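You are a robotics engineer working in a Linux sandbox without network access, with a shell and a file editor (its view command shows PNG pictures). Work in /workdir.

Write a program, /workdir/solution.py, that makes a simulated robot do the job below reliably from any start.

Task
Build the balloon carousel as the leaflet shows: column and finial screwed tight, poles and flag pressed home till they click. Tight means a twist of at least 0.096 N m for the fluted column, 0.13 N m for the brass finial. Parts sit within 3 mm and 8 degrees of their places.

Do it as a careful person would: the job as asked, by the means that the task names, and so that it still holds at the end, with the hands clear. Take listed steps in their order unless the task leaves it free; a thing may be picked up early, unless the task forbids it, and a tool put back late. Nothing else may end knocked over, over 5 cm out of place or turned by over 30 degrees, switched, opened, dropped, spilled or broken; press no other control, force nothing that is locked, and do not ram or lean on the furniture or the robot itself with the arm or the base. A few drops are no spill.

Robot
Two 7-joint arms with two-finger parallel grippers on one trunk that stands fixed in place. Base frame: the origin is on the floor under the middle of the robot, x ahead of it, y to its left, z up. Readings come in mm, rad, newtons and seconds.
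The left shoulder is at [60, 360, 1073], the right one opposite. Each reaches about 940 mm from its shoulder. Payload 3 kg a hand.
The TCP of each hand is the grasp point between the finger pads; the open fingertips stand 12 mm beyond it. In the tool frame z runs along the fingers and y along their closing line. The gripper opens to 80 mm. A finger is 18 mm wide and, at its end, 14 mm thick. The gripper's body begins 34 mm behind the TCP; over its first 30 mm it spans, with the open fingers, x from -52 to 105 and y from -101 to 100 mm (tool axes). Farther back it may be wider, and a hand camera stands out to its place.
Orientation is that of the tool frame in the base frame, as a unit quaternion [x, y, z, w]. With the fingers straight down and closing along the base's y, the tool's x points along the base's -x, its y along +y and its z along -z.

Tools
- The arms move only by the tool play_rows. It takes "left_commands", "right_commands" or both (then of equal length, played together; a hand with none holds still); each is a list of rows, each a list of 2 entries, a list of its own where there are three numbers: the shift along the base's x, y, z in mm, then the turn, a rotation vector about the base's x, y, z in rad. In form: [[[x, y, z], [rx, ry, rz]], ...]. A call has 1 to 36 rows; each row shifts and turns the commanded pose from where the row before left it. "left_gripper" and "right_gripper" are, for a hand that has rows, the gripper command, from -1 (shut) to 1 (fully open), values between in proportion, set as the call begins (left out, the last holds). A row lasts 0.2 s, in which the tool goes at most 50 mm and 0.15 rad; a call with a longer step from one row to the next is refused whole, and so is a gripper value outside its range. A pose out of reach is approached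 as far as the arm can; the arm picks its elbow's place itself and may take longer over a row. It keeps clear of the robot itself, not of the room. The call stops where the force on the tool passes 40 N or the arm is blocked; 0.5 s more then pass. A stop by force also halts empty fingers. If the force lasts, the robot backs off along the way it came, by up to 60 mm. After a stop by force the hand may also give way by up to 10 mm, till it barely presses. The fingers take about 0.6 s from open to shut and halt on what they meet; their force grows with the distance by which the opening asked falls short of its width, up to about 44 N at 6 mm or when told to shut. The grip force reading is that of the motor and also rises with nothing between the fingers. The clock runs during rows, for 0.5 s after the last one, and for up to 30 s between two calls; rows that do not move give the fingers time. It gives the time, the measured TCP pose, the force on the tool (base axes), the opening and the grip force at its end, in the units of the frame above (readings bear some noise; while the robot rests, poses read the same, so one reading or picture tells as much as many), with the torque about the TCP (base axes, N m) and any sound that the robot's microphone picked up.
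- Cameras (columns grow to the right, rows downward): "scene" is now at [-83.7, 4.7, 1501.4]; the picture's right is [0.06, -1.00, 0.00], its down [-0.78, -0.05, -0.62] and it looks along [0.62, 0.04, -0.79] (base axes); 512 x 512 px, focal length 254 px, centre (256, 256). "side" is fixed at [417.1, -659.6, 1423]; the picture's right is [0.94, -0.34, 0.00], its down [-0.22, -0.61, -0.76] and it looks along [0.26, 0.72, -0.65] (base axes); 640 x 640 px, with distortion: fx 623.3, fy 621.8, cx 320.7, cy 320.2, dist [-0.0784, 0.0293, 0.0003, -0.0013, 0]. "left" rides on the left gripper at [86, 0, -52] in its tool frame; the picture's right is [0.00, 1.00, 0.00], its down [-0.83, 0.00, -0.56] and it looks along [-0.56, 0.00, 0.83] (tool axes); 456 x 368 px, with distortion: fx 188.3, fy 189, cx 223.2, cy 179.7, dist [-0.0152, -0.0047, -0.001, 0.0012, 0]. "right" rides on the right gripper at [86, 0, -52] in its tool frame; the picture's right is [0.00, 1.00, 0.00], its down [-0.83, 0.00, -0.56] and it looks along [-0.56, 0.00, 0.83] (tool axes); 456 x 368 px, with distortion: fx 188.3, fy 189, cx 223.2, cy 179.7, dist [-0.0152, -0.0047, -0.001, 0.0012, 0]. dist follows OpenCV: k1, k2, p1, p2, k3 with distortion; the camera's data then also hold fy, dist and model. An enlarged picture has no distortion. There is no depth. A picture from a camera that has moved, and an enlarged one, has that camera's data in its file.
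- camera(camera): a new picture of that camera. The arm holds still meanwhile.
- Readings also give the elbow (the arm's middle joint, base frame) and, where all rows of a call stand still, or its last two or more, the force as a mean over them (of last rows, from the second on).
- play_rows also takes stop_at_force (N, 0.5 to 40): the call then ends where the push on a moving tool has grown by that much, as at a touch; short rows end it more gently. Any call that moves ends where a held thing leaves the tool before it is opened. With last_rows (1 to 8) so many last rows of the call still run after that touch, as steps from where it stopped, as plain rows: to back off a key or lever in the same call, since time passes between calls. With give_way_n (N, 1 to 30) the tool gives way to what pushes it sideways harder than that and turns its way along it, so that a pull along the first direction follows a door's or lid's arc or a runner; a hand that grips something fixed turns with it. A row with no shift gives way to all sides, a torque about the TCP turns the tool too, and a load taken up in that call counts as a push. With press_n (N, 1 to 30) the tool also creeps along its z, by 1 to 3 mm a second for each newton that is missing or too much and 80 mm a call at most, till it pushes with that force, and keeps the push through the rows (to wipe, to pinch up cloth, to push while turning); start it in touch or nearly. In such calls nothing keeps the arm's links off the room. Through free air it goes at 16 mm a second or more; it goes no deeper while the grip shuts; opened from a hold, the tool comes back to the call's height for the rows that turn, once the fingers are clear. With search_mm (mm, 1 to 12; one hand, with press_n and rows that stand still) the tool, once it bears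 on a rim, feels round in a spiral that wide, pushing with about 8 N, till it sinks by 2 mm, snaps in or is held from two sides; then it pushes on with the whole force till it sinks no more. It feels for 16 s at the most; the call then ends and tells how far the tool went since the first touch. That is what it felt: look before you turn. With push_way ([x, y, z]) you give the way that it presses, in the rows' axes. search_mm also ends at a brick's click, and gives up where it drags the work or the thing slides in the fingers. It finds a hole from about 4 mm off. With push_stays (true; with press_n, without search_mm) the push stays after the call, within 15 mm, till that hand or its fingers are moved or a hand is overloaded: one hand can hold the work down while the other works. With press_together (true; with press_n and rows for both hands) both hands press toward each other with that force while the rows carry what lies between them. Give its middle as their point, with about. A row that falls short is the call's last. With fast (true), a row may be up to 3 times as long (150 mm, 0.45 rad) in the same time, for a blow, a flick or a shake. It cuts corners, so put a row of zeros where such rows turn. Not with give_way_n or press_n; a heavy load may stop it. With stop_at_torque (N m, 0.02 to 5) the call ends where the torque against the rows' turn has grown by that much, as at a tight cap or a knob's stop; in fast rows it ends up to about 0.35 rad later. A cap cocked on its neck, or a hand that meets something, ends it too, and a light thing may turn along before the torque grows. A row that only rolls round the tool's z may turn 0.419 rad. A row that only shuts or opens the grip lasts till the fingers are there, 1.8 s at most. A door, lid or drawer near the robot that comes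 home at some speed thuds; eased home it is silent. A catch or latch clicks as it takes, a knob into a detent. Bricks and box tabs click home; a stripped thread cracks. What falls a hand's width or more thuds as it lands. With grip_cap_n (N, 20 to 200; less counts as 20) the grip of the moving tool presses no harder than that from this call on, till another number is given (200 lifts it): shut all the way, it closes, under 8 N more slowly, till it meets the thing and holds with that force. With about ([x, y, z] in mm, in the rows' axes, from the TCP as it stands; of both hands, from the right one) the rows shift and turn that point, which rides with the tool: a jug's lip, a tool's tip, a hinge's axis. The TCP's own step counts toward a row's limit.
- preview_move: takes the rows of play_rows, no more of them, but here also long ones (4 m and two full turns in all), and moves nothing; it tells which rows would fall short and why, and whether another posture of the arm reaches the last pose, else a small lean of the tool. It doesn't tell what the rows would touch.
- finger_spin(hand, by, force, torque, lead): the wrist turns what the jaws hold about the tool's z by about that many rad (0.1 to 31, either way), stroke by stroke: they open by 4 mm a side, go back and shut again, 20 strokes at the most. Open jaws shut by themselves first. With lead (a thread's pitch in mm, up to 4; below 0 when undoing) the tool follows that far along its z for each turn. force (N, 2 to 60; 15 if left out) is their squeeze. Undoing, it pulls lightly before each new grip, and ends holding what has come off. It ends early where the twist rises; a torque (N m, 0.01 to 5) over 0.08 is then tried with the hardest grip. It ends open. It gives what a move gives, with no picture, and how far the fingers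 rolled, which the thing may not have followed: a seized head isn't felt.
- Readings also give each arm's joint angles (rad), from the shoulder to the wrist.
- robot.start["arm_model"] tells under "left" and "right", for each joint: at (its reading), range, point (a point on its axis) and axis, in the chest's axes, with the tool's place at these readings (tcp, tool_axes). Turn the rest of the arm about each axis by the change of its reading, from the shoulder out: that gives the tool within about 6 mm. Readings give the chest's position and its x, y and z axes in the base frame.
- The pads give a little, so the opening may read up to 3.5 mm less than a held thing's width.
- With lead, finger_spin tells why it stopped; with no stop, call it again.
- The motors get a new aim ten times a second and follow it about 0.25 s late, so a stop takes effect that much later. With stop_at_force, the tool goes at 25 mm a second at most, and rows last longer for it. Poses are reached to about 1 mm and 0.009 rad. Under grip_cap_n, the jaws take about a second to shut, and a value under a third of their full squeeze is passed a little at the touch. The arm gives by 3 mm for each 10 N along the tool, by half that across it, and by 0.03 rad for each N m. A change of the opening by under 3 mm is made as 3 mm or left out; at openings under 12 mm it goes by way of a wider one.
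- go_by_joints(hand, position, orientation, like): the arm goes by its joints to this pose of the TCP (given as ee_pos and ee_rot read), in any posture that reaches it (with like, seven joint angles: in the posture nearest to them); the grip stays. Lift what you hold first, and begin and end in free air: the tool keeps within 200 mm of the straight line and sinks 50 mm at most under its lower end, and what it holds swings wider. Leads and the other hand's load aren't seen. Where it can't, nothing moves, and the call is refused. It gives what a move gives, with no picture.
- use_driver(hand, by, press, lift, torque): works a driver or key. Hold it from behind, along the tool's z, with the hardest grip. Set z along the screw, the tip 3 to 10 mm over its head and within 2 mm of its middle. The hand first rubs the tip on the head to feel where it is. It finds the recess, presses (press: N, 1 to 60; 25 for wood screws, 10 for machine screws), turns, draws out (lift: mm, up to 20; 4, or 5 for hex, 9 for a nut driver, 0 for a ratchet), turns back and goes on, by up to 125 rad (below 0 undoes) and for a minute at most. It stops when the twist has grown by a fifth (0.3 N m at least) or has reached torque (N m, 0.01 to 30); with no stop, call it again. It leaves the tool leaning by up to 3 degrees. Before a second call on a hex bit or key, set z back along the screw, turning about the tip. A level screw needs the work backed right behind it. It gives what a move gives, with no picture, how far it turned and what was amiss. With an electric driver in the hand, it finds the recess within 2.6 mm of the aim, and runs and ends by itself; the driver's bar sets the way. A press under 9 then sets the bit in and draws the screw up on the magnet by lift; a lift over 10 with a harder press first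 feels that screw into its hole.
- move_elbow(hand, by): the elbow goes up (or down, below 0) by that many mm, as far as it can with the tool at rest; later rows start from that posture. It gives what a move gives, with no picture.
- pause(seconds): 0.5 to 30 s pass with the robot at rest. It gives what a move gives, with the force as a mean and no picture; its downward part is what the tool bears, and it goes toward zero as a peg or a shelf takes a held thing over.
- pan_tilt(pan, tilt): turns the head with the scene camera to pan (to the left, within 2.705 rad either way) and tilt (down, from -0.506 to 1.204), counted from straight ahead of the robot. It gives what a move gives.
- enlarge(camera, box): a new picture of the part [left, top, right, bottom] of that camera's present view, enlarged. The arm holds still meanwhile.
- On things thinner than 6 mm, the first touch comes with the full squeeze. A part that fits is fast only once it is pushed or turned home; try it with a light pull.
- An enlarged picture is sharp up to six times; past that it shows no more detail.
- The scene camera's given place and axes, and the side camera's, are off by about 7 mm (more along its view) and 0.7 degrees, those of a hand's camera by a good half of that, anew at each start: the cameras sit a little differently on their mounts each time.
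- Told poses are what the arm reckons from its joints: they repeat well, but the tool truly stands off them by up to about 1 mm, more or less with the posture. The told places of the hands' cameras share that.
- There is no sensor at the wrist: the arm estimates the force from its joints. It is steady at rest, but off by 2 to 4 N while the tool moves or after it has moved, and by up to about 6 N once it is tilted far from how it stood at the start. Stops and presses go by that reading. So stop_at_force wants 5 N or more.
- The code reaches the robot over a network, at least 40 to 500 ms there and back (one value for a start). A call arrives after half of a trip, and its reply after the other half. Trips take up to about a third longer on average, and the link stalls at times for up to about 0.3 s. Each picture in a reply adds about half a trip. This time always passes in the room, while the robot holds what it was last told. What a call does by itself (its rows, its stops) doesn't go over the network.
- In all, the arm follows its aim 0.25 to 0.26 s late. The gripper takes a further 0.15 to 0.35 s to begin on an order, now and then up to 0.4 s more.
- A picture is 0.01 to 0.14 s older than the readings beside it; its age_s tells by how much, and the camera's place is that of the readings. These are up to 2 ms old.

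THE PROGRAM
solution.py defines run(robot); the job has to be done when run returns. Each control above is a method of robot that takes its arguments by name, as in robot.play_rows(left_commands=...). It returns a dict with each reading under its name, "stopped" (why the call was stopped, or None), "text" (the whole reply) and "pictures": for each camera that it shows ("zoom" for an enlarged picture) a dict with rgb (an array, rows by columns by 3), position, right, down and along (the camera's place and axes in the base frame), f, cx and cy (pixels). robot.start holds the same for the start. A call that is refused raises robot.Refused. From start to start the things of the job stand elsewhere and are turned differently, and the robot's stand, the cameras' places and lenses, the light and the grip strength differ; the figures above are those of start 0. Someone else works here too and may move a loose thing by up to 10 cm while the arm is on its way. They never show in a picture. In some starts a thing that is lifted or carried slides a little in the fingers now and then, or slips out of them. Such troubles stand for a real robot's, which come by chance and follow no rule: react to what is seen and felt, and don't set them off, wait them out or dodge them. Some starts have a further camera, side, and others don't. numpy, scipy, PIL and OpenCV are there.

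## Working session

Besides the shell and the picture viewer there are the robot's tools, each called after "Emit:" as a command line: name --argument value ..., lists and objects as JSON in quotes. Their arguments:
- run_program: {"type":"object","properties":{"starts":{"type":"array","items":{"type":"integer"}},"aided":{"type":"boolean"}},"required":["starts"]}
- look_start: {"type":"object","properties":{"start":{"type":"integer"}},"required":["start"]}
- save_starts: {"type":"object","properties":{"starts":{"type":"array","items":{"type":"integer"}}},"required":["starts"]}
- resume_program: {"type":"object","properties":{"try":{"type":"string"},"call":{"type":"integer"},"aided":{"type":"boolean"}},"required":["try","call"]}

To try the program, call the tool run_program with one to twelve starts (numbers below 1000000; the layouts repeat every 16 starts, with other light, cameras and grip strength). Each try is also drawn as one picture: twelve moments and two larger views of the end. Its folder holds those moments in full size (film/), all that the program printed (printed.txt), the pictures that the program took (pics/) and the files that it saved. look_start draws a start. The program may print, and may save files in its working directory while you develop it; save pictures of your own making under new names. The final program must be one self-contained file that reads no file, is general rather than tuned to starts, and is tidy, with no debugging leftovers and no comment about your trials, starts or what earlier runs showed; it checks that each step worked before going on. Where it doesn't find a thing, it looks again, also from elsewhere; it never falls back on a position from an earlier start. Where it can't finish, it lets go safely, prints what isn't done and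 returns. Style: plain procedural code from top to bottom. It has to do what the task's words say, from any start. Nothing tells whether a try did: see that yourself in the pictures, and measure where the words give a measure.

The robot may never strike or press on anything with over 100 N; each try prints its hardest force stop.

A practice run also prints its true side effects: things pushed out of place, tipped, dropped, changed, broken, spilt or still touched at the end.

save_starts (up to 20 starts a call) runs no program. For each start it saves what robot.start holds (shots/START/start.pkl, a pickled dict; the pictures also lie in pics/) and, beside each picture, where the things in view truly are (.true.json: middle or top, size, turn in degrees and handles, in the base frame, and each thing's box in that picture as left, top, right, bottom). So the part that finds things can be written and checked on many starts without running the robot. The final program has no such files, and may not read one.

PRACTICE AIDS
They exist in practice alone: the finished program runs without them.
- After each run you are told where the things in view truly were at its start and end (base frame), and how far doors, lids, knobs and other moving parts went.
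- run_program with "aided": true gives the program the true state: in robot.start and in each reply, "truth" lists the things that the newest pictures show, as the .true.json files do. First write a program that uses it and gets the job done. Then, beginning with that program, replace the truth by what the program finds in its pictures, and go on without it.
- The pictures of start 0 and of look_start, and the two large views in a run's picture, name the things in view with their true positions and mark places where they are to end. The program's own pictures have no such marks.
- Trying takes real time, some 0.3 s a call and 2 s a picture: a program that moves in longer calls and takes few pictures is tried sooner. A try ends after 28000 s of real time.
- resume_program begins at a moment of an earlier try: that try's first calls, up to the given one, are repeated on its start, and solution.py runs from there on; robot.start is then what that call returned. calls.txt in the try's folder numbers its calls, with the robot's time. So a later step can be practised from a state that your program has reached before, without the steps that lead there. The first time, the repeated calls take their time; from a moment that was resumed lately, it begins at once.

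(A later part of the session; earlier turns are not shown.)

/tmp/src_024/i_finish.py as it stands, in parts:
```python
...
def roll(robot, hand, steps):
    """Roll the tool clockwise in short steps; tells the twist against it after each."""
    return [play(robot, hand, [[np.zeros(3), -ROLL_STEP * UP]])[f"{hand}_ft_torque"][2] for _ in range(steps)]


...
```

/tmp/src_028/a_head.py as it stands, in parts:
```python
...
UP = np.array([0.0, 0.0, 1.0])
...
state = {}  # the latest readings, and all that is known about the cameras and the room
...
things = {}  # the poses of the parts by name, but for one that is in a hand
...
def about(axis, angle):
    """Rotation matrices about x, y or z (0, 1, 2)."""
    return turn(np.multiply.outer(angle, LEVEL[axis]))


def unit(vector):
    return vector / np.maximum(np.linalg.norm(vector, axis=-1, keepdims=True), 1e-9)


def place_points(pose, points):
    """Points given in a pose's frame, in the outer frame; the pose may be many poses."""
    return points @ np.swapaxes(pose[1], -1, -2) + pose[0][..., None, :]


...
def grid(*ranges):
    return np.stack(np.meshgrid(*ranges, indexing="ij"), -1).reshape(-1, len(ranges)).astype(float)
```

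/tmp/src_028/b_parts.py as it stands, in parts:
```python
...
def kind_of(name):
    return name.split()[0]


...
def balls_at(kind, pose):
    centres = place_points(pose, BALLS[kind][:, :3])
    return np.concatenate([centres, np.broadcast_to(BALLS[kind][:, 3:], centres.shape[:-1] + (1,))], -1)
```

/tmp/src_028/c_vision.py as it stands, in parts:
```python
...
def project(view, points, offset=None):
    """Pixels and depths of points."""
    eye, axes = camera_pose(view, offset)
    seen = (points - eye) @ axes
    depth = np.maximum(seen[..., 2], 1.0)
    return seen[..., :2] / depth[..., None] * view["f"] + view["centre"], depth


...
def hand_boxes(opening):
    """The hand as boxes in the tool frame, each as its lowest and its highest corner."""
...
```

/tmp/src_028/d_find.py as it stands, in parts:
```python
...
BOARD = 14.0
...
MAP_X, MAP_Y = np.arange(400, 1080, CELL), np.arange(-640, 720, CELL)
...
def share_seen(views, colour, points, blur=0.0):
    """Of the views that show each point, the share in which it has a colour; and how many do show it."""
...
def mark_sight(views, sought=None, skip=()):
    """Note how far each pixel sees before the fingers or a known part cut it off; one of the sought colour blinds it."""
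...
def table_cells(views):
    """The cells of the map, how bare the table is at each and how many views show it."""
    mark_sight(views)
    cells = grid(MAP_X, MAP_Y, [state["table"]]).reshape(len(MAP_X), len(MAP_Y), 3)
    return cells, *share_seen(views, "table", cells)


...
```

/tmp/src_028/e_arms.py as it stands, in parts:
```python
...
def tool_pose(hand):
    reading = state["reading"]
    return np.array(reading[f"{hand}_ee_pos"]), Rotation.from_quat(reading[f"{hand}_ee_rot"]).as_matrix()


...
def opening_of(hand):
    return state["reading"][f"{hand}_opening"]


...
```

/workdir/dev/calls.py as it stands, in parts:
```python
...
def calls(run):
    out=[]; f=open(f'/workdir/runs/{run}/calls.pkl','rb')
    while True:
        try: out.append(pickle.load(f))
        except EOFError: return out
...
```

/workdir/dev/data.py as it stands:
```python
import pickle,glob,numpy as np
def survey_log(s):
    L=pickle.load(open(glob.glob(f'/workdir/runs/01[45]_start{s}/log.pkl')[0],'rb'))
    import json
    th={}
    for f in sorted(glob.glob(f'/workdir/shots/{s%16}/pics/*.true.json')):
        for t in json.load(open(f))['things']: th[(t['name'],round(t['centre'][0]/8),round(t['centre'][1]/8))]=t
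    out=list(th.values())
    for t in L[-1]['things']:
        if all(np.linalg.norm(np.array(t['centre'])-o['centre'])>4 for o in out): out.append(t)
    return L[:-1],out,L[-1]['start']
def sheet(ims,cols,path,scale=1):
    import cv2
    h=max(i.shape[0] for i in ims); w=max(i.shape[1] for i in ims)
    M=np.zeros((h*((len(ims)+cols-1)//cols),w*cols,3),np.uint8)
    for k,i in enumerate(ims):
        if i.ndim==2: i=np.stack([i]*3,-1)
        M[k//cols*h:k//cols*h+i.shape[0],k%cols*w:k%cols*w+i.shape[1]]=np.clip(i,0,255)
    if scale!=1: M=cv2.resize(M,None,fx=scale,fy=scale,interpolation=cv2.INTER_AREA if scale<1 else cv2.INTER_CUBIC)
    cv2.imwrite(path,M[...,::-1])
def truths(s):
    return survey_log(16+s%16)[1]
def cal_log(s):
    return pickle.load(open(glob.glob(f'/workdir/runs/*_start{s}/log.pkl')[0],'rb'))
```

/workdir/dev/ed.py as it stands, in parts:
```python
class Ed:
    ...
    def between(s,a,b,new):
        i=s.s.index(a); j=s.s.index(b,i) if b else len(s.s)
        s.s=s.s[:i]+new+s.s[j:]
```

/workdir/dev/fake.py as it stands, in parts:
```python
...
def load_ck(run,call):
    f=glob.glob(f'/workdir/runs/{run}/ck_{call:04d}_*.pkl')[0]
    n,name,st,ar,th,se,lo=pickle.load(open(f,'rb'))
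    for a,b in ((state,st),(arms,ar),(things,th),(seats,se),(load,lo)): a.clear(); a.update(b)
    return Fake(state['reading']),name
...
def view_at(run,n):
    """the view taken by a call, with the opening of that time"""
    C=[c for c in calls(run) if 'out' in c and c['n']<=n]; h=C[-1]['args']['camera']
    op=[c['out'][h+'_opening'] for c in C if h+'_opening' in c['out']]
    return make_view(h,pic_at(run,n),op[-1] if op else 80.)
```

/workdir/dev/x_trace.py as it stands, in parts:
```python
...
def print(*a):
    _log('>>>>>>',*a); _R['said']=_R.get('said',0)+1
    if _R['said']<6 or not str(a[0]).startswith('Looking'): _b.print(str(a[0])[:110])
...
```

```bash
cd /workdir; cat > /tmp/a.py <<'E'
import sys; sys.path.insert(0,'/workdir/dev')
from data import *
for s in range(16):
    T=truths(s)
    print(s)
    for t in T:
        if t['name'] not in ('brass pole',): print('    ',t['name'],np.round(t['centre']),t.get('size'),t.get('turn_deg',t.get('turn')), {k:v for k,v in t.items() if k not in('name','centre','size','box','turn','turn_deg','top')})
E
python3 /tmp/a.py | cut -c1-200 | head -60; python3 /tmp/a.py | grep -i "flag\|board" | cut -c1-160
```

```text
0
     carousel base [713. -12. 747.] [136.0, 136.0, 54.0] None {'yaw': -6.0, 'tilt': 0, 'foot_top_z': [720.0, 774.0]}
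     little balloon [ 729. -295.  745.] [31.0, 31.0, 50.0] None {'yaw': -24.0, 'tilt': 0, 'foot_top_z': [720.0, 770.0]}
     little balloon [ 895. -148.  745.] [31.0, 31.0, 50.0] None {'yaw': 0.0, 'tilt': 0, 'foot_top_z': [720.0, 770.0]}
     little balloon [ 621. -124.  745.] [31.0, 31.0, 50.0] None {'yaw': 26.0, 'tilt': 0, 'foot_top_z': [720.0, 770.0]}
     little balloon [ 665. -334.  745.] [31.0, 31.0, 50.0] None {'yaw': 12.0, 'tilt': 0, 'foot_top_z': [720.0, 770.0]}
     striped canopy [676. 195. 739.] [120.0, 120.0, 38.0] None {'yaw': 123.0, 'tilt': 0, 'foot_top_z': [720.0, 758.0]}
     fluted column [853. 217. 803.] [24.0, 24.0, 139.0] None {'yaw': -90.0, 'tilt': 0, 'foot_top_z': [734.0, 873.0]}
     brass finial [834. -14. 734.] [25.0, 25.0, 29.0] None {'yaw': 165.0, 'tilt': 0, 'foot_top_z': [720.0, 749.0]}
     little flag [810. 392. 726.] [27.0, 14.0, 36.0] None {'yaw': 93.0, 'tilt': 102, 'foot_top_z': [713.0, 740.0]}
     carousel parts board [ 755. -210.  738.] [120.0, 230.0, 36.0] None {'yaw': -90.0, 'tilt': 0, 'foot_top_z': [720.0, 756.0]}
     straw hat brim [ 700. -480.  729.] [160.0, 160.0, 18.0] None {'yaw': -78.0, 'tilt': 0, 'foot_top_z': [720.0, 738.0]}
     hat band [ 845. -430.  726.] [58.0, 58.0, 13.0] None {'yaw': -90.0, 'tilt': 0, 'foot_top_z': [720.0, 733.0]}
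     peg board [853. 272. 732.] [170.0, 60.0, 25.0] None {'yaw': -90.0, 'tilt': 0, 'foot_top_z': [720.0, 745.0]}
1
     carousel base [808.  82. 747.] [136.0, 136.0, 54.0] None {'yaw': -2.0, 'tilt': 0, 'foot_top_z': [720.0, 774.0]}
     little balloon [863. -84. 745.] [31.0, 31.0, 50.0] None {'yaw': -3.0, 'tilt': 0, 'foot_top_z': [720.0, 770.0]}
     little balloon [537.  -3. 745.] [31.0, 31.0, 50.0] None {'yaw': 125.0, 'tilt': 0, 'foot_top_z': [720.0, 770.0]}
     little balloon [636. -94. 745.] [31.0, 31.0, 50.0] None {'yaw': -64.0, 'tilt': 0, 'foot_top_z': [720.0, 770.0]}
     little balloon [ 837. -305.  745.] [31.0, 31.0, 50.0] None {'yaw': 149.0, 'tilt': 0, 'foot_top_z': [720.0, 770.0]}
     striped canopy [687. 260. 739.] [120.0, 120.0, 38.0] None {'yaw': 2.0, 'tilt': 0, 'foot_top_z': [720.0, 758.0]}
     fluted column [800. 215. 803.] [24.0, 24.0, 139.0] None {'yaw': -90.0, 'tilt': 0, 'foot_top_z': [734.0, 873.0]}
     brass finial [689. 103. 734.] [25.0, 25.0, 29.0] None {'yaw': -54.0, 'tilt': 0, 'foot_top_z': [720.0, 749.0]}
     little flag [849. 270. 726.] [27.0, 14.0, 36.0] None {'yaw': -120.0, 'tilt': 102, 'foot_top_z': [713.0, 740.0]}
     carousel parts board [ 710. -194.  738.] [120.0, 230.0, 36.0] None {'yaw': -90.0, 'tilt': 0, 'foot_top_z': [720.0, 756.0]}
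     peg board [800. 270. 732.] [170.0, 60.0, 25.0] None {'yaw': -90.0, 'tilt': 0, 'foot_top_z': [720.0, 745.0]}
     hat band [ 795. -430.  726.] [58.0, 58.0, 13.0] None {'yaw': -90.0, 'tilt': 0, 'foot_top_z': [720.0, 733.0]}
     straw hat brim [ 650. -480.  729.] [160.0, 160.0, 18.0] None {'yaw': -78.0, 'tilt': 0, 'foot_top_z': [720.0, 738.0]}
     carousel leaflet [997.  35. 853.] [420.0, 193.0, 265.0] None {'yaw': -90.0, 'tilt': 0, 'foot_top_z': [720.0, 985.0]}
2
     carousel base [678.   9. 747.] [136.0, 136.0, 54.0] None {'yaw': 118.0, 'tilt': 0, 'foot_top_z': [720.0, 774.0]}
     little balloon [ 815. -121.  745.] [31.0, 31.0, 50.0] None {'yaw': 113.0, 'tilt': 0, 'foot_top_z': [720.0, 770.0]}
     little balloon [ 536. -207.  745.] [31.0, 31.0, 50.0] None {'yaw': 134.0, 'tilt': 0, 'foot_top_z': [720.0, 770.0]}
     little balloon [ 679. -248.  763.] [31.0, 31.0, 50.0] None {'yaw': 145.0, 'tilt': 0, 'foot_top_z': [738.0, 788.0]}
     little balloon [844. -50. 745.] [31.0, 31.0, 50.0] None {'yaw': 89.0, 'tilt': 0, 'foot_top_z': [720.0, 770.0]}
     striped canopy [656. 197. 739.] [120.0, 120.0, 38.0] None {'yaw': 65.0, 'tilt': 0, 'foot_top_z': [720.0, 758.0]}
     fluted column [824. 231. 803.] [24.0, 24.0, 139.0] None {'yaw': -83.0, 'tilt': 0, 'foot_top_z': [734.0, 873.0]}
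     brass finial [793. 425. 734.] [25.0, 25.0, 29.0] None {'yaw': 109.0, 'tilt': 0, 'foot_top_z': [720.0, 749.0]}
     little flag [717. 398. 726.] [27.0, 14.0, 36.0] None {'yaw': -82.0, 'tilt': 102, 'foot_top_z': [713.0, 740.0]}
     carousel parts board [ 712. -228.  738.] [120.0, 230.0, 36.0] None {'yaw': -90.0, 'tilt': 0, 'foot_top_z': [720.0, 756.0]}
     straw hat brim [ 650. -480.  729.] [160.0, 160.0, 18.0] None {'yaw': -78.0, 'tilt': 0, 'foot_top_z': [720.0, 738.0]}
     hat band [ 795. -430.  726.] [58.0, 58.0, 13.0] None {'yaw': -90.0, 'tilt': 0, 'foot_top_z': [720.0, 733.0]}
     peg board [817. 286. 732.] [170.0, 60.0, 25.0] None {'yaw': -83.0, 'tilt': 0, 'foot_top_z': [720.0, 745.0]}
3
     carousel base [751. 111. 747.] [136.0, 136.0, 54.0] None {'yaw': 179.0, 'tilt': 0, 'foot_top_z': [720.0, 774.0]}
     little balloon [ 624. -252.  745.] [31.0, 31.0, 50.0] None {'yaw': 59.0, 'tilt': 0, 'foot_top_z': [720.0, 770.0]}
     little balloon [713. -77. 745.] [31.0, 31.0, 50.0] None {'yaw': -9.0, 'tilt': 0, 'foot_top_z': [720.0, 770.0]}
     little balloon [758. -21. 745.] [31.0, 31.0, 50.0] None {'yaw': 63.0, 'tilt': 0, 'foot_top_z': [720.0, 770.0]}
     little balloon [861. -41. 745.] [31.0, 31.0, 50.0] None {'yaw': 84.0, 'tilt': 0, 'foot_top_z': [720.0, 770.0]}
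     striped canopy [635. 349. 739.] [120.0, 120.0, 38.0] None {'yaw': -131.0, 'tilt': 0, 'foot_top_z': [720.0, 758.0]}
     fluted column [794. 279. 803.] [24.0, 24.0, 139.0] None {'yaw': -79.0, 'tilt': 0, 'foot_top_z': [734.0, 873.0]}
     brass finial [859. 237. 734.] [25.0, 25.0, 29.0] None {'yaw': -145.0, 'tilt': 0, 'foot_top_z': [720.0, 749.0]}
     little flag [849. 319. 725.] [27.0, 14.0, 36.0] None {'yaw': -118.0, 'tilt': 92, 'foot_top_z': [714.0, 735.0]}
     carousel parts board [ 705. -160.  738.] [120.0, 230.0, 36.0] None {'yaw': -90.0, 'tilt': 0, 'foot_top_z': [720.0, 756.0]}
     peg board [783. 333. 732.] [170.0, 60.0, 25.0] None {'yaw': -79.0, 'tilt': 0, 'foot_top_z': [720.0, 745.0]}
     hat band [ 795. -380.  726.] [58.0, 58.0, 13.0] None {'yaw': -90.0, 'tilt': 0, 'foot_top_z': [720.0, 733.0]}
     straw hat brim [ 650. -430.  729.] [160.0, 160.0, 18.0] None {'yaw': -78.0, 'tilt': 0, 'foot_top_z': [720.0, 738.0]}
     carousel leaflet [989.  90. 853.] [420.0, 193.0, 265.0] None {'yaw': -90.0, 'tilt': 0, 'foot_top_z': [720.0, 985.0]}
4
     carousel base [762.  10. 747.] [136.0, 136.0, 54.0] None {'yaw': -138.0, 'tilt': 0, 'foot_top_z': [720.0, 774.0]}
     little flag [810. 392. 726.] [27.0, 14.0, 36.0] None {'yaw': 93.0, 'tilt': 102, 'foot_top_z': [713.0, 740.0]}
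     carousel parts board [ 755. -210.  738.] [120.0, 230.0, 36.0] None {'yaw': -90.0, 'tilt': 0, 'foot_top_z': [720.0, 756.0]}
     peg board [853. 272. 732.] [170.0, 60.0, 25.0] None {'yaw': -90.0, 'tilt': 0, 'foot_top_z': [720.0, 745.0]}
     little flag [849. 270. 726.] [27.0, 14.0, 36.0] None {'yaw': -120.0, 'tilt': 102, 'foot_top_z': [713.0, 740.0]}
     carousel parts board [ 710. -194.  738.] [120.0, 230.0, 36.0] None {'yaw': -90.0, 'tilt': 0, 'foot_top_z': [720.0, 756.0]}
     peg board [800. 270. 732.] [170.0, 60.0, 25.0] None {'yaw': -90.0, 'tilt': 0, 'foot_top_z': [720.0, 745.0]}
     little flag [717. 398. 726.] [27.0, 14.0, 36.0] None {'yaw': -82.0, 'tilt': 102, 'foot_top_z': [713.0, 740.0]}
     carousel parts board [ 712. -228.  738.] [120.0, 230.0, 36.0] None {'yaw': -90.0, 'tilt': 0, 'foot_top_z': [720.0, 756.0]}
     peg board [817. 286. 732.] [170.0, 60.0, 25.0] None {'yaw': -83.0, 'tilt': 0, 'foot_top_z': [720.0, 745.0]}
     little flag [849. 319. 725.] [27.0, 14.0, 36.0] None {'yaw': -118.0, 'tilt': 92, 'foot_top_z': [714.0, 735.0]}
     carousel parts board [ 705. -160.  738.] [120.0, 230.0, 36.0] None {'yaw': -90.0, 'tilt': 0, 'foot_top_z': [720.0, 756.0]}
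     peg board [783. 333. 732.] [170.0, 60.0, 25.0] None {'yaw': -79.0, 'tilt': 0, 'foot_top_z': [720.0, 745.0]}
     little flag [872. 340. 726.] [27.0, 14.0, 36.0] None {'yaw': 102.0, 'tilt': 102, 'foot_top_z': [713.0, 740.0]}
     carousel parts board [ 670. -213.  738.] [120.0, 230.0, 36.0] None {'yaw': -82.0, 'tilt': 0, 'foot_top_z': [720.0, 756.0]}
     peg board [755. 233. 732.] [170.0, 60.0, 25.0] None {'yaw': -74.0, 'tilt': 0, 'foot_top_z': [720.0, 745.0]}
     little flag [883. 276. 726.] [27.0, 14.0, 36.0] None {'yaw': 82.0, 'tilt': 102, 'foot_top_z': [713.0, 740.0]}
     carousel parts board [ 713. -204.  738.] [120.0, 230.0, 36.0] None {'yaw': -91.0, 'tilt': 0, 'foot_top_z': [720.0, 756.0]}
     peg board [796. 276. 732.] [170.0, 60.0, 25.0] None {'yaw': -85.0, 'tilt': 0, 'foot_top_z': [720.0, 745.0]}
     little flag [795. 279. 725.] [27.0, 14.0, 36.0] None {'yaw': -77.0, 'tilt': 92, 'foot_top_z': [714.0, 735.0]}
     carousel parts board [ 733. -239.  738.] [120.0, 230.0, 36.0] None {'yaw': -81.0, 'tilt': 0, 'foot_top_z': [720.0, 756.0]}
     peg board [826. 188. 732.] [170.0, 60.0, 25.0] None {'yaw': -91.0, 'tilt': 0, 'foot_top_z': [720.0, 745.0]}
     little flag [689. 311. 725.] [27.0, 14.0, 36.0] None {'yaw': 87.0, 'tilt': 92, 'foot_top_z': [714.0, 735.0]}
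     carousel parts board [ 725. -199.  738.] [120.0, 230.0, 36.0] None {'yaw': -94.0, 'tilt': 0, 'foot_top_z': [720.0, 756.0]}
     peg board [782. 259. 732.] [170.0, 60.0, 25.0] None {'yaw': -78.0, 'tilt': 0, 'foot_top_z': [720.0, 745.0]}
     little flag [724. 188. 725.] [27.0, 14.0, 36.0] None {'yaw': 133.0, 'tilt': 92, 'foot_top_z': [714.0, 735.0]}
     peg board [771. 260. 732.] [170.0, 60.0, 25.0] None {'yaw': -84.0, 'tilt': 0, 'foot_top_z': [720.0, 745.0]}
     carousel parts board [ 689. -259.  738.] [120.0, 230.0, 36.0] None {'yaw': -89.0, 'tilt': 0, 'foot_top_z': [720.0, 756.0]}
     little flag [585. 100. 725.] [27.0, 14.0, 36.0] None {'yaw': -124.0, 'tilt': 92, 'foot_top_z': [714.0, 735.0]}
     carousel parts board [ 721. -247.  738.] [120.0, 230.0, 36.0] None {'yaw': -98.0, 'tilt': 0, 'foot_top_z': [720.0, 756.0]}
     peg board [806. 274. 732.] [170.0, 60.0, 25.0] None {'yaw': -97.0, 'tilt': 0, 'foot_top_z': [720.0, 745.0]}
     little flag [696. 122. 725.] [27.0, 14.0, 36.0] None {'yaw': 155.0, 'tilt': 92, 'foot_top_z': [714.0, 735.0]}
     peg board [748. 249. 732.] [170.0, 60.0, 25.0] None {'yaw': -66.0, 'tilt': 0, 'foot_top_z': [720.0, 745.0]}
     carousel parts board [ 685. -241.  738.] [120.0, 230.0, 36.0] None {'yaw': -87.0, 'tilt': 0, 'foot_top_z': [720.0, 756.0]}
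     little flag [733. 181. 726.] [27.0, 14.0, 36.0] None {'yaw': -10.0, 'tilt': 102, 'foot_top_z': [713.0, 740.0]}
     peg board [750. 262. 732.] [170.0, 60.0, 25.0] None {'yaw': -64.0, 'tilt': 0, 'foot_top_z': [720.0, 745.0]}
     carousel parts board [ 708. -252.  738.] [120.0, 230.0, 36.0] None {'yaw': -80.0, 'tilt': 0, 'foot_top_z': [720.0, 756.0]}
     little flag [764. 444. 726.] [27.0, 14.0, 36.0] None {'yaw': 37.0, 'tilt': 102, 'foot_top_z': [713.0, 740.0]}
     peg board [793. 316. 732.] [170.0, 60.0, 25.0] None {'yaw': -93.0, 'tilt': 0, 'foot_top_z': [720.0, 745.0]}
     carousel parts board [ 698. -116.  738.] [120.0, 230.0, 36.0] None {'yaw': -100.0, 'tilt': 0, 'foot_top_z': [720.0, 756.0]}
     little flag [668. 253. 726.] [27.0, 14.0, 36.0] None {'yaw': -54.0, 'tilt': 102, 'foot_top_z': [713.0, 740.0]}
     carousel parts board [ 678. -110.  738.] [120.0, 230.0, 36.0] None {'yaw': -81.0, 'tilt': 0, 'foot_top_z': [720.0, 756.0]}
     little flag [625. 191. 725.] [27.0, 14.0, 36.0] None {'yaw': -159.0, 'tilt': 92, 'foot_top_z': [714.0, 735.0]}
     carousel parts board [ 738. -150.  738.] [120.0, 230.0, 36.0] None {'yaw': -88.0, 'tilt': 0, 'foot_top_z': [720.0, 756.0]}
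     little flag [544. 183. 726.] [27.0, 14.0, 36.0] None {'yaw': -164.0, 'tilt': 102, 'foot_top_z': [713.0, 740.0]}
     carousel parts board [ 749. -191.  738.] [120.0, 230.0, 36.0] None {'yaw': -81.0, 'tilt': 0, 'foot_top_z': [720.0, 756.0]}
     peg board [765. 303. 732.] [170.0, 60.0, 25.0] None {'yaw': -96.0, 'tilt': 0, 'foot_top_z': [720.0, 745.0]}Traceback (most recent call last):
  File "/tmp/a.py", line 7, in <module>
    if t['name'] not in ('brass pole',): print('    ',t['name'],np.round(t['centre']),t.get('size'),t.get('turn_deg',t.get('turn')), {k:v for k,v in t.items() if k not in('name','centre','size','box','turn','turn_deg','top')})
                                         ~~~~~^^^^^^^^^^^^^^^^^^^^^^^^^^^^^^^^^^^^^^^^^^^^^^^^^^^^^^^^^^^^^^^^^^^^^^^^^^^^^^^^^^^^^^^^^^^^^^^^^^^^^^^^^^^^^^^^^^^^^^^^^^^^^^^^^^^^^^^^^^^^^^^^^^^^^^^^^^^^^^^^^^^^^^^^^^^^^^^^^^^^
BrokenPipeError: [Errno 32] Broken pipe
```

```bash
cd /workdir; grep -n "flag" runs/028_start70/trace.txt | head -70 | cut -c1-220; ls runs/028_start70/*.pkl
```

```text
16:    69   51  search [16] flag arr(353045, 3)  -> (<[812.3 288.3 727.6] h-77 t89.9>,0.64) 
30:      flag <[812.3 288.3 727.6] h-77 t89.9>
323:   891  430   locate [2] flag  -> 1.19 <[811.7 288.8 727.8] h-77 t90.8>
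324:   891  430  look_closely flag  -> None 
325:   891  430  pick_up flag {..}  -> False {}
326:   897  433    locate [1] flag  -> 0.97 <[811.2 289.6 728.2] h-77 t91.4>
328:   906  438   pick_up flag {..} [-0.8 -0.4  0.   0.4  0.8]  -> ! {}
329:   906  438  shift_aside flag  -> ! 
330:   906  438 fit_part flag  -> ! 
331:>>>>>> Looking again: the fingers met something over the flag.
335:   942  469  search [16] flag arr(353045, 3)  -> (<[812.6 288.7 728. ] h-76 t91.1>,0.57) 
349:      flag <[812.6 288.7 728. ] h-76 t91.1>
351:   955  474   locate [2] flag  -> 1.47 <[811.8 288.8 727.9] h-77 t90.9>
352:   955  474  look_closely flag  -> None 
353:   955  474  pick_up flag {..}  -> False {}
354:   962  477    locate [1] flag  -> 1.06 <[811.1 289.6 728.2] h-77 t91.2>
356:   968  480   pick_up flag {..} [-0.8 -0.4  0.   0.4  0.8]  -> ! {}
357:   968  480  shift_aside flag  -> ! 
358:   968  480 fit_part flag  -> ! 
359:>>>>>> Looking again: the fingers met something over the flag.
363:  1005  513  search [16] flag arr(353045, 3)  -> (<[812.8 288.3 727.6] h-76 t89.1>,0.55) 
377:      flag <[812.8 288.3 727.6] h-76 t89.1>
379:  1019  518   locate [2] flag  -> 2.11 <[811.8 288.8 727.9] h-77 t90.9>
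380:  1019  518  look_closely flag  -> None 
381:  1019  518  pick_up flag {..}  -> False {}
382:  1025  521    locate [1] flag  -> 0.89 <[811.3 289.5 728.1] h-77 t91.3>
384:  1035  527   pick_up flag {..} [-0.8 -0.4  0.   0.4  0.8]  -> ! {}
385:  1035  527  shift_aside flag  -> ! 
386:  1035  527 fit_part flag  -> ! 
387:>>>>>> Looking again: the fingers met something over the flag.
391:  1070  558  search [16] flag arr(353045, 3)  -> (<[812.3 288.1 727.7] h-77 t89.6>,0.66) 
405:      flag <[812.3 288.1 727.7] h-77 t89.6>
407:  1084  563   locate [2] flag  -> 1.67 <[811.7 288.8 727.8] h-77 t91.1>
408:  1084  563  look_closely flag  -> None 
409:  1084  563  pick_up flag {..}  -> False {}
410:  1091  566    locate [1] flag  -> 0.92 <[811.1 289.5 728.1] h-77 t91.2>
412:  1103  573   pick_up flag {..} [-0.8 -0.4  0.   0.4  0.8]  -> ! {}
413:  1103  573  shift_aside flag  -> ! 
414:  1103  573 fit_part flag  -> ! 
415:>>>>>> Looking again: the fingers met something over the flag.
419:  1138  604  search [16] flag arr(353045, 3)  -> (<[812.3 288.3 728. ] h-76 t91.0>,0.64) 
433:      flag <[812.3 288.3 728. ] h-76 t91.0>
435:  1152  609   locate [2] flag  -> 1.37 <[811.6 288.9 727.8] h-77 t90.8>
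436:  1152  609  look_closely flag  -> None 
437:  1152  609  pick_up flag {..}  -> False {}
438:  1160  613    locate [1] flag  -> 0.74 <[811.3 289.5 728.2] h-77 t91.6>
440:  1171  620   pick_up flag {..} [-0.8 -0.4  0.   0.4  0.8]  -> ! {}
441:  1171  620  shift_aside flag  -> ! 
442:  1171  620 fit_part flag  -> ! 
443:>>>>>> Looking again: the fingers met something over the flag.
447:  1210  653  search [16] flag arr(353045, 3)  -> (<[813.1 288.6 727.7] h-76 t90.4>,0.60) 
461:      flag <[813.1 288.6 727.7] h-76 t90.4>
463:  1223  658   locate [2] flag  -> 2.03 <[811.6 288.7 728.1] h-77 t90.7>
464:  1223  658  look_closely flag  -> None 
465:  1229  661   locate [1] flag  -> 0.95 <[812.  289.5 728.1] h-77 t90.5>
467:  1242  669  pick_up flag {..}  -> True left w 12.5 slant 68 <[-7.3  0.  12.9] h-85 t112.3>
479:  1263  683  put_on flag  -> None 
480:  1263  683   gauge left flag  -> False 
485:  1268  688    fit [1] flag <[650.4  37.  915. ] h141 t0.0> [1] [6] pivot=0 -> (<[650.6  37.1 915.2] h138 t0.4>,0.68) 
486:  1268  688   gauge left flag  -> True 
487:  1268  688  inspect left flag  -> None <[  0.   0. 194.] h-168 t0.0>
491:  1272  692    fit [1] flag <[650.3  36.9 914.7] h138 t0.0> [1] [6] pivot=0 -> (<[650.3  36.8 914.6] h143 t0.5>,0.74) 
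492:  1272  692   gauge left flag  -> True 
493:  1272  693    fit [1] flag <[650.2  36.7 914.6] h143 t0.0> [1] [6] reaches=(1.50,1,0.60,0.40) -> (<[650.3  36.7 914.6] h143 t0.0>,0.73) 
494:  1272  693   look_at_tip left flag  -> [650.24  36.71 950.57] 
496:  1282  697  come_down_on flag [2.41 5.55] -1.60  -> left 
500:  1290  703    fit [1] flag <[649.1  37.4 915.2] h51 t0.0> [1] [6] pivot=0 -> (<[649.3  37.1 915.1] h52 t0.8>,0.71) 
501:  1290  703   gauge left flag  -> True 
502:  1290  703  inspect left flag  -> None <[  0.    0.  194.3] h106 t0.0>
506:  1295  708    fit [1] flag <[649.1  37.1 915.2] h52 t0.0> [1] [6] pivot=0 -> (<[649.2  36.9 914.9] h47 t0.4>,0.70) 
runs/028_start70/calls.pkl
runs/028_start70/ck_0051_column.pkl
runs/028_start70/ck_0065_putcolumn.pkl
runs/028_start70/ck_0110_pole1.pkl
runs/028_start70/ck_0124_putpole1.pkl
runs/028_start70/ck_0143_pole2.pkl
runs/028_start70/ck_0152_putpole2.pkl
runs/028_start70/ck_0166_pole3.pkl
runs/028_start70/ck_0177_putpole3.pkl
runs/028_start70/ck_0193_pole4.pkl
runs/028_start70/ck_0202_putpole4.pkl
runs/028_start70/ck_0220_balloonred.pkl
runs/028_start70/ck_0231_putballoonred.pkl
runs/028_start70/ck_0245_balloonblue.pkl
runs/028_start70/ck_0254_putballoonblue.pkl
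runs/028_start70/ck_0266_balloonyellow.pkl
runs/028_start70/ck_0274_putballoonyellow.pkl
runs/028_start70/ck_0291_balloongreen.pkl
runs/028_start70/ck_0303_putballoongreen.pkl
runs/028_start70/ck_0319_canopy.pkl
runs/028_start70/ck_0333_putcanopy.pkl
runs/028_start70/ck_0347_finial.pkl
runs/028_start70/ck_0362_putfinial.pkl
runs/028_start70/ck_0424_flag.pkl
runs/028_start70/ck_0438_setback.pkl
runs/028_start70/ck_0469_flag.pkl
runs/028_start70/ck_0480_setback.pkl
runs/028_start70/ck_0513_flag.pkl
runs/028_start70/ck_0527_setback.pkl
runs/028_start70/ck_0558_flag.pkl
runs/028_start70/ck_0573_setback.pkl
runs/028_start70/ck_0604_flag.pkl
runs/028_start70/ck_0620_setback.pkl
runs/028_start70/ck_0653_flag.pkl
runs/028_start70/ck_0670_putflag.pkl
runs/028_start70/ck_0738_end.pkl
```

```bash
cd /workdir; python3 dev/calls.py 028_start70 428 440 | cut -c1-250; cat > /tmp/a.py <<'E'
exec(open('/workdir/dev/fake.py').read())
run='028_start70'
r,name=load_ck(run,438)
print(tool_pose('left'),opening_of('left'))
tool=tool_pose('left')
ims=[]
for c in (430,433):
    v=view_at(run,c); im=v['rgb'].copy()
    for lo,hi in hand_boxes(27)[[0,2]]:
        P=place_points(tool,np.array([[lo[0],lo[1],12],[hi[0],lo[1],12],[hi[0],hi[1],12],[lo[0],hi[1],12]])); print(P)
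        cv2.polylines(im,[project(v,P)[0].astype(np.int32)],True,(255,0,0),1)
    ims.append(im)
H=state['heights']; im=np.zeros(H.shape+(3,),np.uint8); im[...,0]=H*4; im[...,1]=state['boards']*10
im=cv2.resize(im,None,fx=4,fy=4,interpolation=cv2.INTER_NEAREST)
for n,p in things.items():
    for b in balls_at(kind_of(n),p): cv2.circle(im,(int(b[1]-MAP_Y[0]+2),int(b[0]-MAP_X[0]+2)),int(b[3]),(0,200,255),1)
def rect(c,s,yaw):
    P=np.array([[-1,-1],[1,-1],[1,1],[-1,1]])*np.array(s)/2@about(2,np.radians(yaw))[:2,:2].T+c
    cv2.polylines(im,[np.int32(np.c_[P[:,1]-MAP_Y[0]+2,P[:,0]-MAP_X[0]+2])],True,(255,255,255),1)
rect((826,188),(170,60),-91); rect((733,-239),(120,230),-81)
for lo,hi in hand_boxes(27)[[0,2]]:
    P=place_points(tool,np.array([[lo[0],lo[1],12],[hi[0],lo[1],12],[hi[0],hi[1],12],[lo[0],hi[1],12]]))
    cv2.polylines(im,[np.int32(np.c_[P[:,1]-MAP_Y[0]+2,P[:,0]-MAP_X[0]+2])],True,(255,0,0),1)
im=im[::-1,::-1]
im=im[100:600,300:1150].copy()
sheet(ims+[im],3,'/tmp/v.png')
E
python3 /tmp/a.py
```

```text
428 enlarge left look_closely
429 go_by l  {} -> [796.3, 285.6, 844.1] F [-0.1, 1.0, -0.7] Tz -0.07 op 37.6 
430 enlarge left look_closely
431 play_ l 1x [0. 0. 0.] [0. 0. 0.] {'left_gripper': -0.33} -> [796.3, 285.5, 844.1] F [0.1, 1.0, -0.6] Tz -0.07 op 26.7 
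432 go_by l  {} -> [799.6, 285.5, 775.9] F [0.6, 1.1, 1.1] Tz 0.02 op 26.7 
433 enlarge left pick_up
434 play_ l 1x [-0.1  1.4 -0.3] [0.   0.   0.01] {} -> [799.7, 288.1, 775.9] F [0.7, -0.5, -0.3] Tz 0.0 op 26.7 
435 play_ l 1x [-0.2 -1.2 -0.3] [0. 0. 0.] {} -> [799.6, 286.6, 774.6] F [1.2, 0.8, 1.0] Tz 0.03 op 26.7 
436 play_ l 1x [-0.1  0.3  1. ] [0. 0. 0.] {} -> [799.7, 286.6, 776.0] F [0.5, 0.4, -0.3] Tz -0.07 op 26.7 
437 play_ l 19x [  0.    0.  -43.4] [0. 0. 0.] {'stop_at_force': 7} -> [799.9, 286.3, 750.1] F [0.8, -0.6, 1.5] Tz 0.1 op 26.7 stopped in row 12 (left hand): the force on the tool changed by as muc
438 play_ l 8x [  0.    0.  -17.5] [0. 0. 0.] {'stop_at_force': 8} -> [799.8, 286.3, 750.1] F [0.9, 0.2, 2.2] Tz 0.05 op 26.7 stopped in row 3 (left hand): the force on the tool changed by as much
439 pause r  {'seconds': 1} -> [399.9, -379.7, 1160.3] F [0.1, 0.2, -0.3] Tz 0.13 op 43.6 
440 play_ l 1x [0. 0. 0.] [0. 0. 0.] {'left_gripper': -0.01} -> [799.6, 286.4, 750.2] F [0.5, -0.3, 1.3] Tz 0.04 op 39.9 
(array([799.8, 286.3, 750.1]), array([[ 0.43,  0.86,  0.29],
       [ 0.71, -0.52,  0.48],
       [ 0.56,  0.  , -0.83]])) 26.7
[[811.04 278.7  735.17]
 [818.71 291.46 745.29]
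 [830.69 284.22 745.34]
 [823.02 271.46 735.22]]
[[775.95 299.9  735.02]
 [783.62 312.66 745.14]
 [795.6  305.42 745.19]
 [787.93 292.66 735.07]]
[[811.04 278.7  735.17]
 [818.71 291.46 745.29]
 [830.69 284.22 745.34]
 [823.02 271.46 735.22]]
[[775.95 299.9  735.02]
 [783.62 312.66 745.14]
 [795.6  305.42 745.19]
 [787.93 292.66 735.07]]
```

View /tmp/v.png

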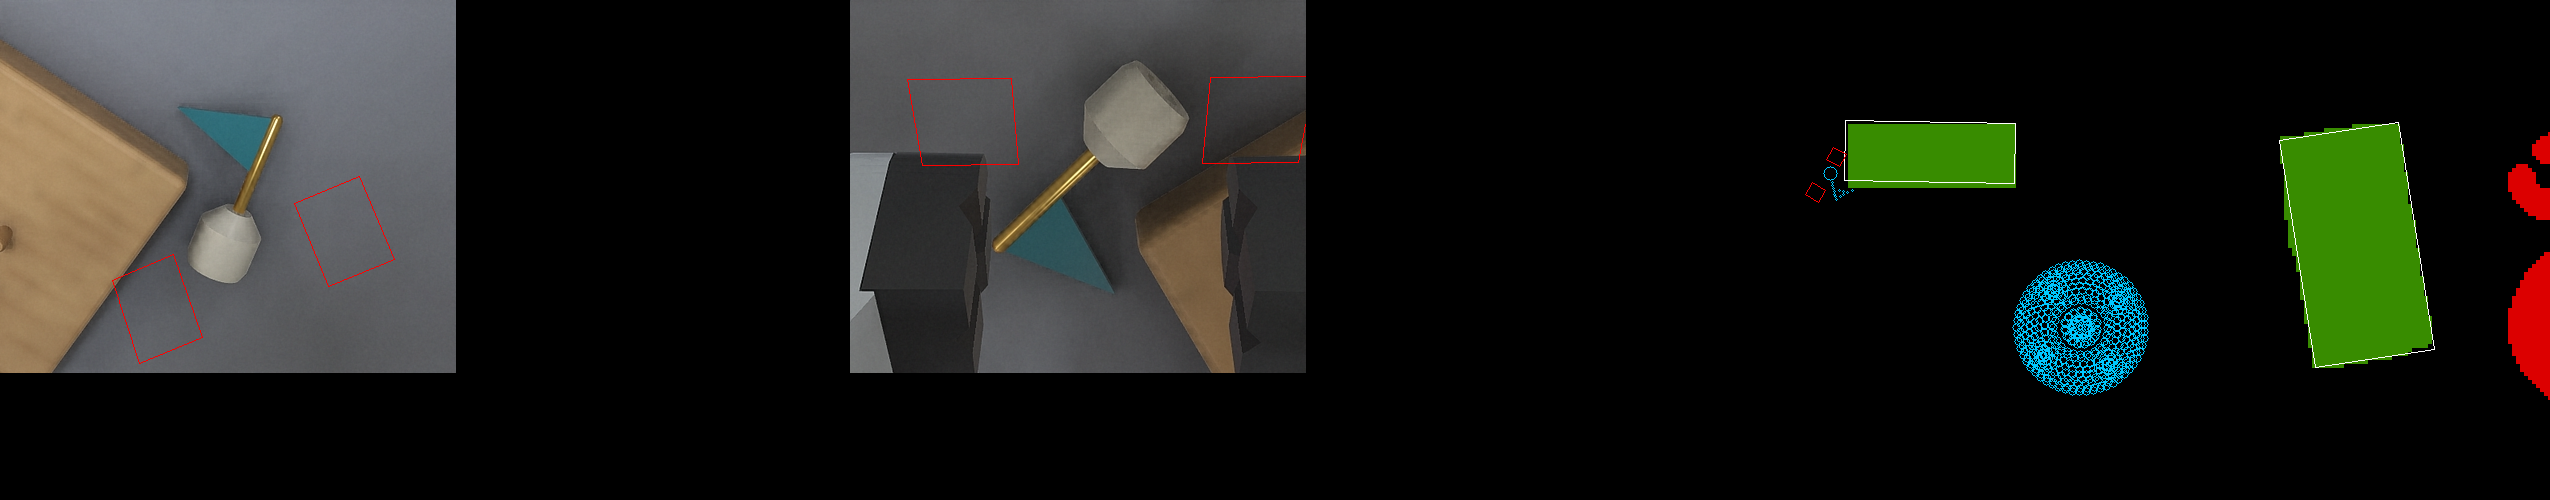

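```bash
cd /workdir; cat > /tmp/e.py <<'E'
import sys; sys.path.insert(0,'/workdir/dev'); from ed import Ed
with Ed('src/d_find.py') as e:
    e.between('def map_table(views):','# ---------------------------------------------------------------- finding parts','''def board_corners(views, cells):
    """The corners of a board that covers some cells: its top shows wood, and its foot hides the table."""
    low, high = cells.min(0) - 10, cells.max(0) + 10
    rows, columns = np.arange(low[0], high[0]), np.arange(low[1], high[1])
    fine = grid(rows, columns, [state["table"]]).reshape(len(rows), len(columns), 3)
    solid = share_seen(views, "wood", fine + BOARD * UP)[0] - share_seen(views, "table", fine)[0] > 0.4
    solid = ndimage.binary_opening(solid, np.ones((9, 9)))
    return cv2.boxPoints(cv2.minAreaRect((fine[solid] if solid.any() else cells)[:, :2].astype(np.float32)))


def map_table(views):
    """Find the boards, and what else lies on the table besides the known parts."""
    cells, bare, seen = table_cells(views)
    within = (cells[..., 0] > state["front"]) & (cells[..., 0] < state["back"]) & (cells[..., 1] < state["wall"] - 8)
    wood = (share_seen(views, "wood", cells + BOARD * UP)[0] > 0.35) & within
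    labels, count = ndimage.label(ndimage.binary_opening(ndimage.binary_closing(wood, np.ones((5, 5))), np.ones((5, 5))))
    boards, rims = np.zeros(wood.shape, bool), [np.zeros((0, 2))]
    for label in range(1, count + 1):
        corners = board_corners(views, cells[labels == label])
        inside = np.ones(wood.shape, bool)
        for start, end in zip(corners, np.roll(corners, -1, 0)):
            inward = unit(corners.mean(0) - (start + end) / 2)
            inside &= (cells[..., :2] - start) @ inward > 1
            edge = np.linspace(start, end, 3 + int(np.linalg.norm(end - start) / 3))
            rims.append(edge[1:-1] + 2 * inward)
        boards |= inside
    rims = np.concatenate(rims)
    low = within & (bare < 0.1) & (seen > 0) & ~ndimage.binary_dilation(boards, iterations=7)
    for name, pose in things.items():
        low &= cKDTree(balls_at(kind_of(name), pose)[:, :2]).query(cells[..., :2])[0] > 35
    low = ndimage.binary_dilation(ndimage.binary_opening(low, np.ones((3, 3))), iterations=2)
    state.update(boards=BOARD * boards, around_boards=BOARD * ndimage.binary_dilation(boards, iterations=3),
                 heights=np.maximum(BOARD * boards, 55.0 * low),
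                 rims=np.column_stack([rims, np.tile([state["table"] + BOARD - 2, 2.5], (len(rims), 1))]))


''')
E
python3 /tmp/e.py; grep -n "finding parts" src/d_find.py; cat dev/ed.py
cat > dev/t_boards.py <<'E'
exec(open('/workdir/dev/fake.py').read())
_bc=board_corners
def board_corners(v,c):
    r=_bc(v,c); R.append(r); return r
for run in sys.argv[1:]:
    s=int(run.split('start')[1]); n=int(sorted(glob.glob(f'/workdir/runs/{run}/ck_*'))[0].split('ck_')[1][:4])
    r,name=load_ck(run,n)
    C=[c for c in calls(run) if c['name']=='enlarge' and 'out' in c]
    V=[view_at(run,c['n']) for c in C[:16]]
    T=truths(s); R=[]; t0=time.time(); map_table(V); out=f'{run} {time.time()-t0:.1f}s '
    for c in R:
        t=min(T,key=lambda t:np.linalg.norm(t['centre'][:2]-c.mean(0)))
        L=(c-t['centre'][:2])@about(2,np.radians(t['yaw']))[:2,:2]
        out+=f" | {t['name'][:8]} "+str((np.abs(L)-np.array(t['size'][:2])/2).round(1).ravel())
    print(out)
E
python3 dev/t_boards.py $(ls runs | grep "^02[78]")
```

```text
117:# ---------------------------------------------------------------- finding parts
class Ed:
    def __init__(s,p): s.p='/workdir/'+p; s.s=open(s.p).read()
    def __enter__(s): return s
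    def __exit__(s,t,*a):
        if t is None: open(s.p,'w').write(s.s)
    def rep(s,a,b):
        assert s.s.count(a)==1,(s.s.count(a),a)
        s.s=s.s.replace(a,b)
    def between(s,a,b,new):
        i=s.s.index(a); j=s.s.index(b,i) if b else len(s.s)
        s.s=s.s[:i]+new+s.s[j:]
027_start60 0.5s  | carousel [0.3 0.5 1.1 1.3 1.5 1.8 2.3 0. ] | peg boar [ 0.5  0.7  0.1 -1.6 -1.5 -2.6 -1.8  1.8]
027_start61 0.5s  | carousel [ 0.9  0.1  0.6 -0.9 -1.3  3.8  2.8  2.9] | fluted c [128.3  18.   17.2  18.2  17.3  17.1 128.2  17.4]
027_start62 0.5s  | carousel [-1.1  1.6  2.8  0.8  1.2  5.   0.5  4.2] | fluted c [130.2  15.   17.9  15.9  18.2  20.3 129.9  21.2]
027_start63 0.5s  | carousel [ 2.7  0.1 -0.8  0.9  0.8  2.8  1.2  3.6] | peg boar [ 1.1  1.5  0.7 -1.6 -2.1 -2.7 -2.5  2.6]
027_start64 0.5s  | carousel [ 0.  2. -0.  2. -0.  2.  0.  2.] | peg boar [ 0. -1.  0. -2. -4. -2. -4. -1.]
027_start65 0.5s  | carousel [-0.  1.  0.  2.  1.  2.  1.  1.] | peg boar [-2.   1.7 -0.6  0.5 -1.  -2.8 -1.6 -4. ]
027_start66 0.5s  | carousel [0. 0. 1. 0. 1. 3. 0. 3.] | peg boar [-1.8  1.3  0.7  0.9  0.5 -1.7 -1.7 -2. ]
027_start67 0.5s  | carousel [-0.  0.  0.  1.  1.  1.  1. -0.] | peg boar [-3.   2.7  2.2  1.   1.6 -1.6 -2.4 -3.3]
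028_start68 0.5s  | carousel [ 1.3  0.2  1.5 -0.7 -0.2  3.7  3.1  2.8] | peg boar [-0.3  5.3  0.1  4.7 -0.1 -1.6 -0.1 -2.2]
028_start69 0.5s  | carousel [-0.4  0.7 -1.6  9.5  2.6  8.9  1.4  1.3] | peg boar [-2.4  1.9  0.5  0.4 -0.  -1.2 -1.8 -2.7]
028_start70 0.5s  | carousel [ 1.3 -0.2  0.8 -0.9 -0.5  4.   2.6  3.3] | peg boar [-0.5 -0.2 -0.9 -1.7 -2.6 -2.7 -3.   0.9]
028_start71 0.5s  | carousel [ 0.9 -0.  -0.9  2.6  2.4  1.8  0.7  0.9] | peg boar [-1.4  3.7  0.8  0.7 -0.3  0.7 -0.3 -2.2]
028_start72 0.5s  | carousel [ 0.8 -0.1  0.3 -0.9 -1.2  6.   2.2  5.2] | peg boar [-1.2  9.1  0.6  4.2 -1.3  0.7  0.7 -4.2]
028_start73 0.5s  | carousel [-0.8  1.  -2.3  3.3  3.9  2.6  2.4  1.8] | peg boar [ 1.4  0.4  0.8  0.  -1.3 -1.6 -1.8  2. ]
028_start74 0.5s  | carousel [ 1.9  0.9 -0.8  1.2 -0.1  3.3  1.2  3.7] | peg boar [-0.6  9.5 -0.2  8.6 -0.6 -1.9 -0.2 -2.8]
028_start75 0.6s  | carousel [1.3 1.1 1.8 0.8 1.2 3.  1.9 2.7] | peg boar [-0.4  3.9  0.3  2.3 -0.3 -1.4  0.2 -3.1]
028_start80 0.5s  | carousel [ 0.  1. -0.  1. -0.  3.  0.  3.] | peg boar [ 0.8 -0.6  1.9  0.8 -3.7  3.9 -2.6 -3.6]
028_start83 0.5s  | carousel [-0.3  0.9  2.7 -0.   1.1  2.8  1.4  1.9] | peg boar [-1.8  2.8  1.1  1.9  0.7 -1.5 -1.5 -2.4]
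```

```bash
cd /workdir; cat > /tmp/a.py <<'E'
exec(open('/workdir/dev/fake.py').read())
ims=[]
for run in sys.argv[1:]:
    s=int(run.split('start')[1]); n=int(sorted(glob.glob(f'/workdir/runs/{run}/ck_*'))[0].split('ck_')[1][:4])
    r,name=load_ck(run,n)
    C=[c for c in calls(run) if c['name']=='enlarge' and 'out' in c]
    V=[view_at(run,c['n']) for c in C[:16]]
    mark_sight(V)
    for t in truths(s):
        if 'board' in t['name']:
            c=np.array(t['centre']); rows=np.arange(-100,100)+c[0]; cols=np.arange(-150,150)+c[1]
            fine=grid(rows,cols,[state['table']]).reshape(200,300,3)
            w=share_seen(V,'wood',fine+BOARD*UP)[0]; b=share_seen(V,'table',fine)[0]
            im=(np.stack([w,np.clip(w-b,0,1),b],-1)*255).astype(np.uint8); im=cv2.resize(im,None,fx=2,fy=2,interpolation=cv2.INTER_NEAREST)
            P=np.array([[-1,-1],[1,-1],[1,1],[-1,1]])*np.array(t['size'][:2])/2@about(2,np.radians(t['yaw']))[:2,:2].T
            cv2.polylines(im,[np.int32(np.c_[P[:,1]+150,P[:,0]+100]*2+.5)],True,(255,255,255),1)
            ims.append(im[::-1,::-1])
sheet(ims,3,'/tmp/v.png')
E
python3 /tmp/a.py 027_start64 028_start72 028_start74
```

```text
(no output)
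```

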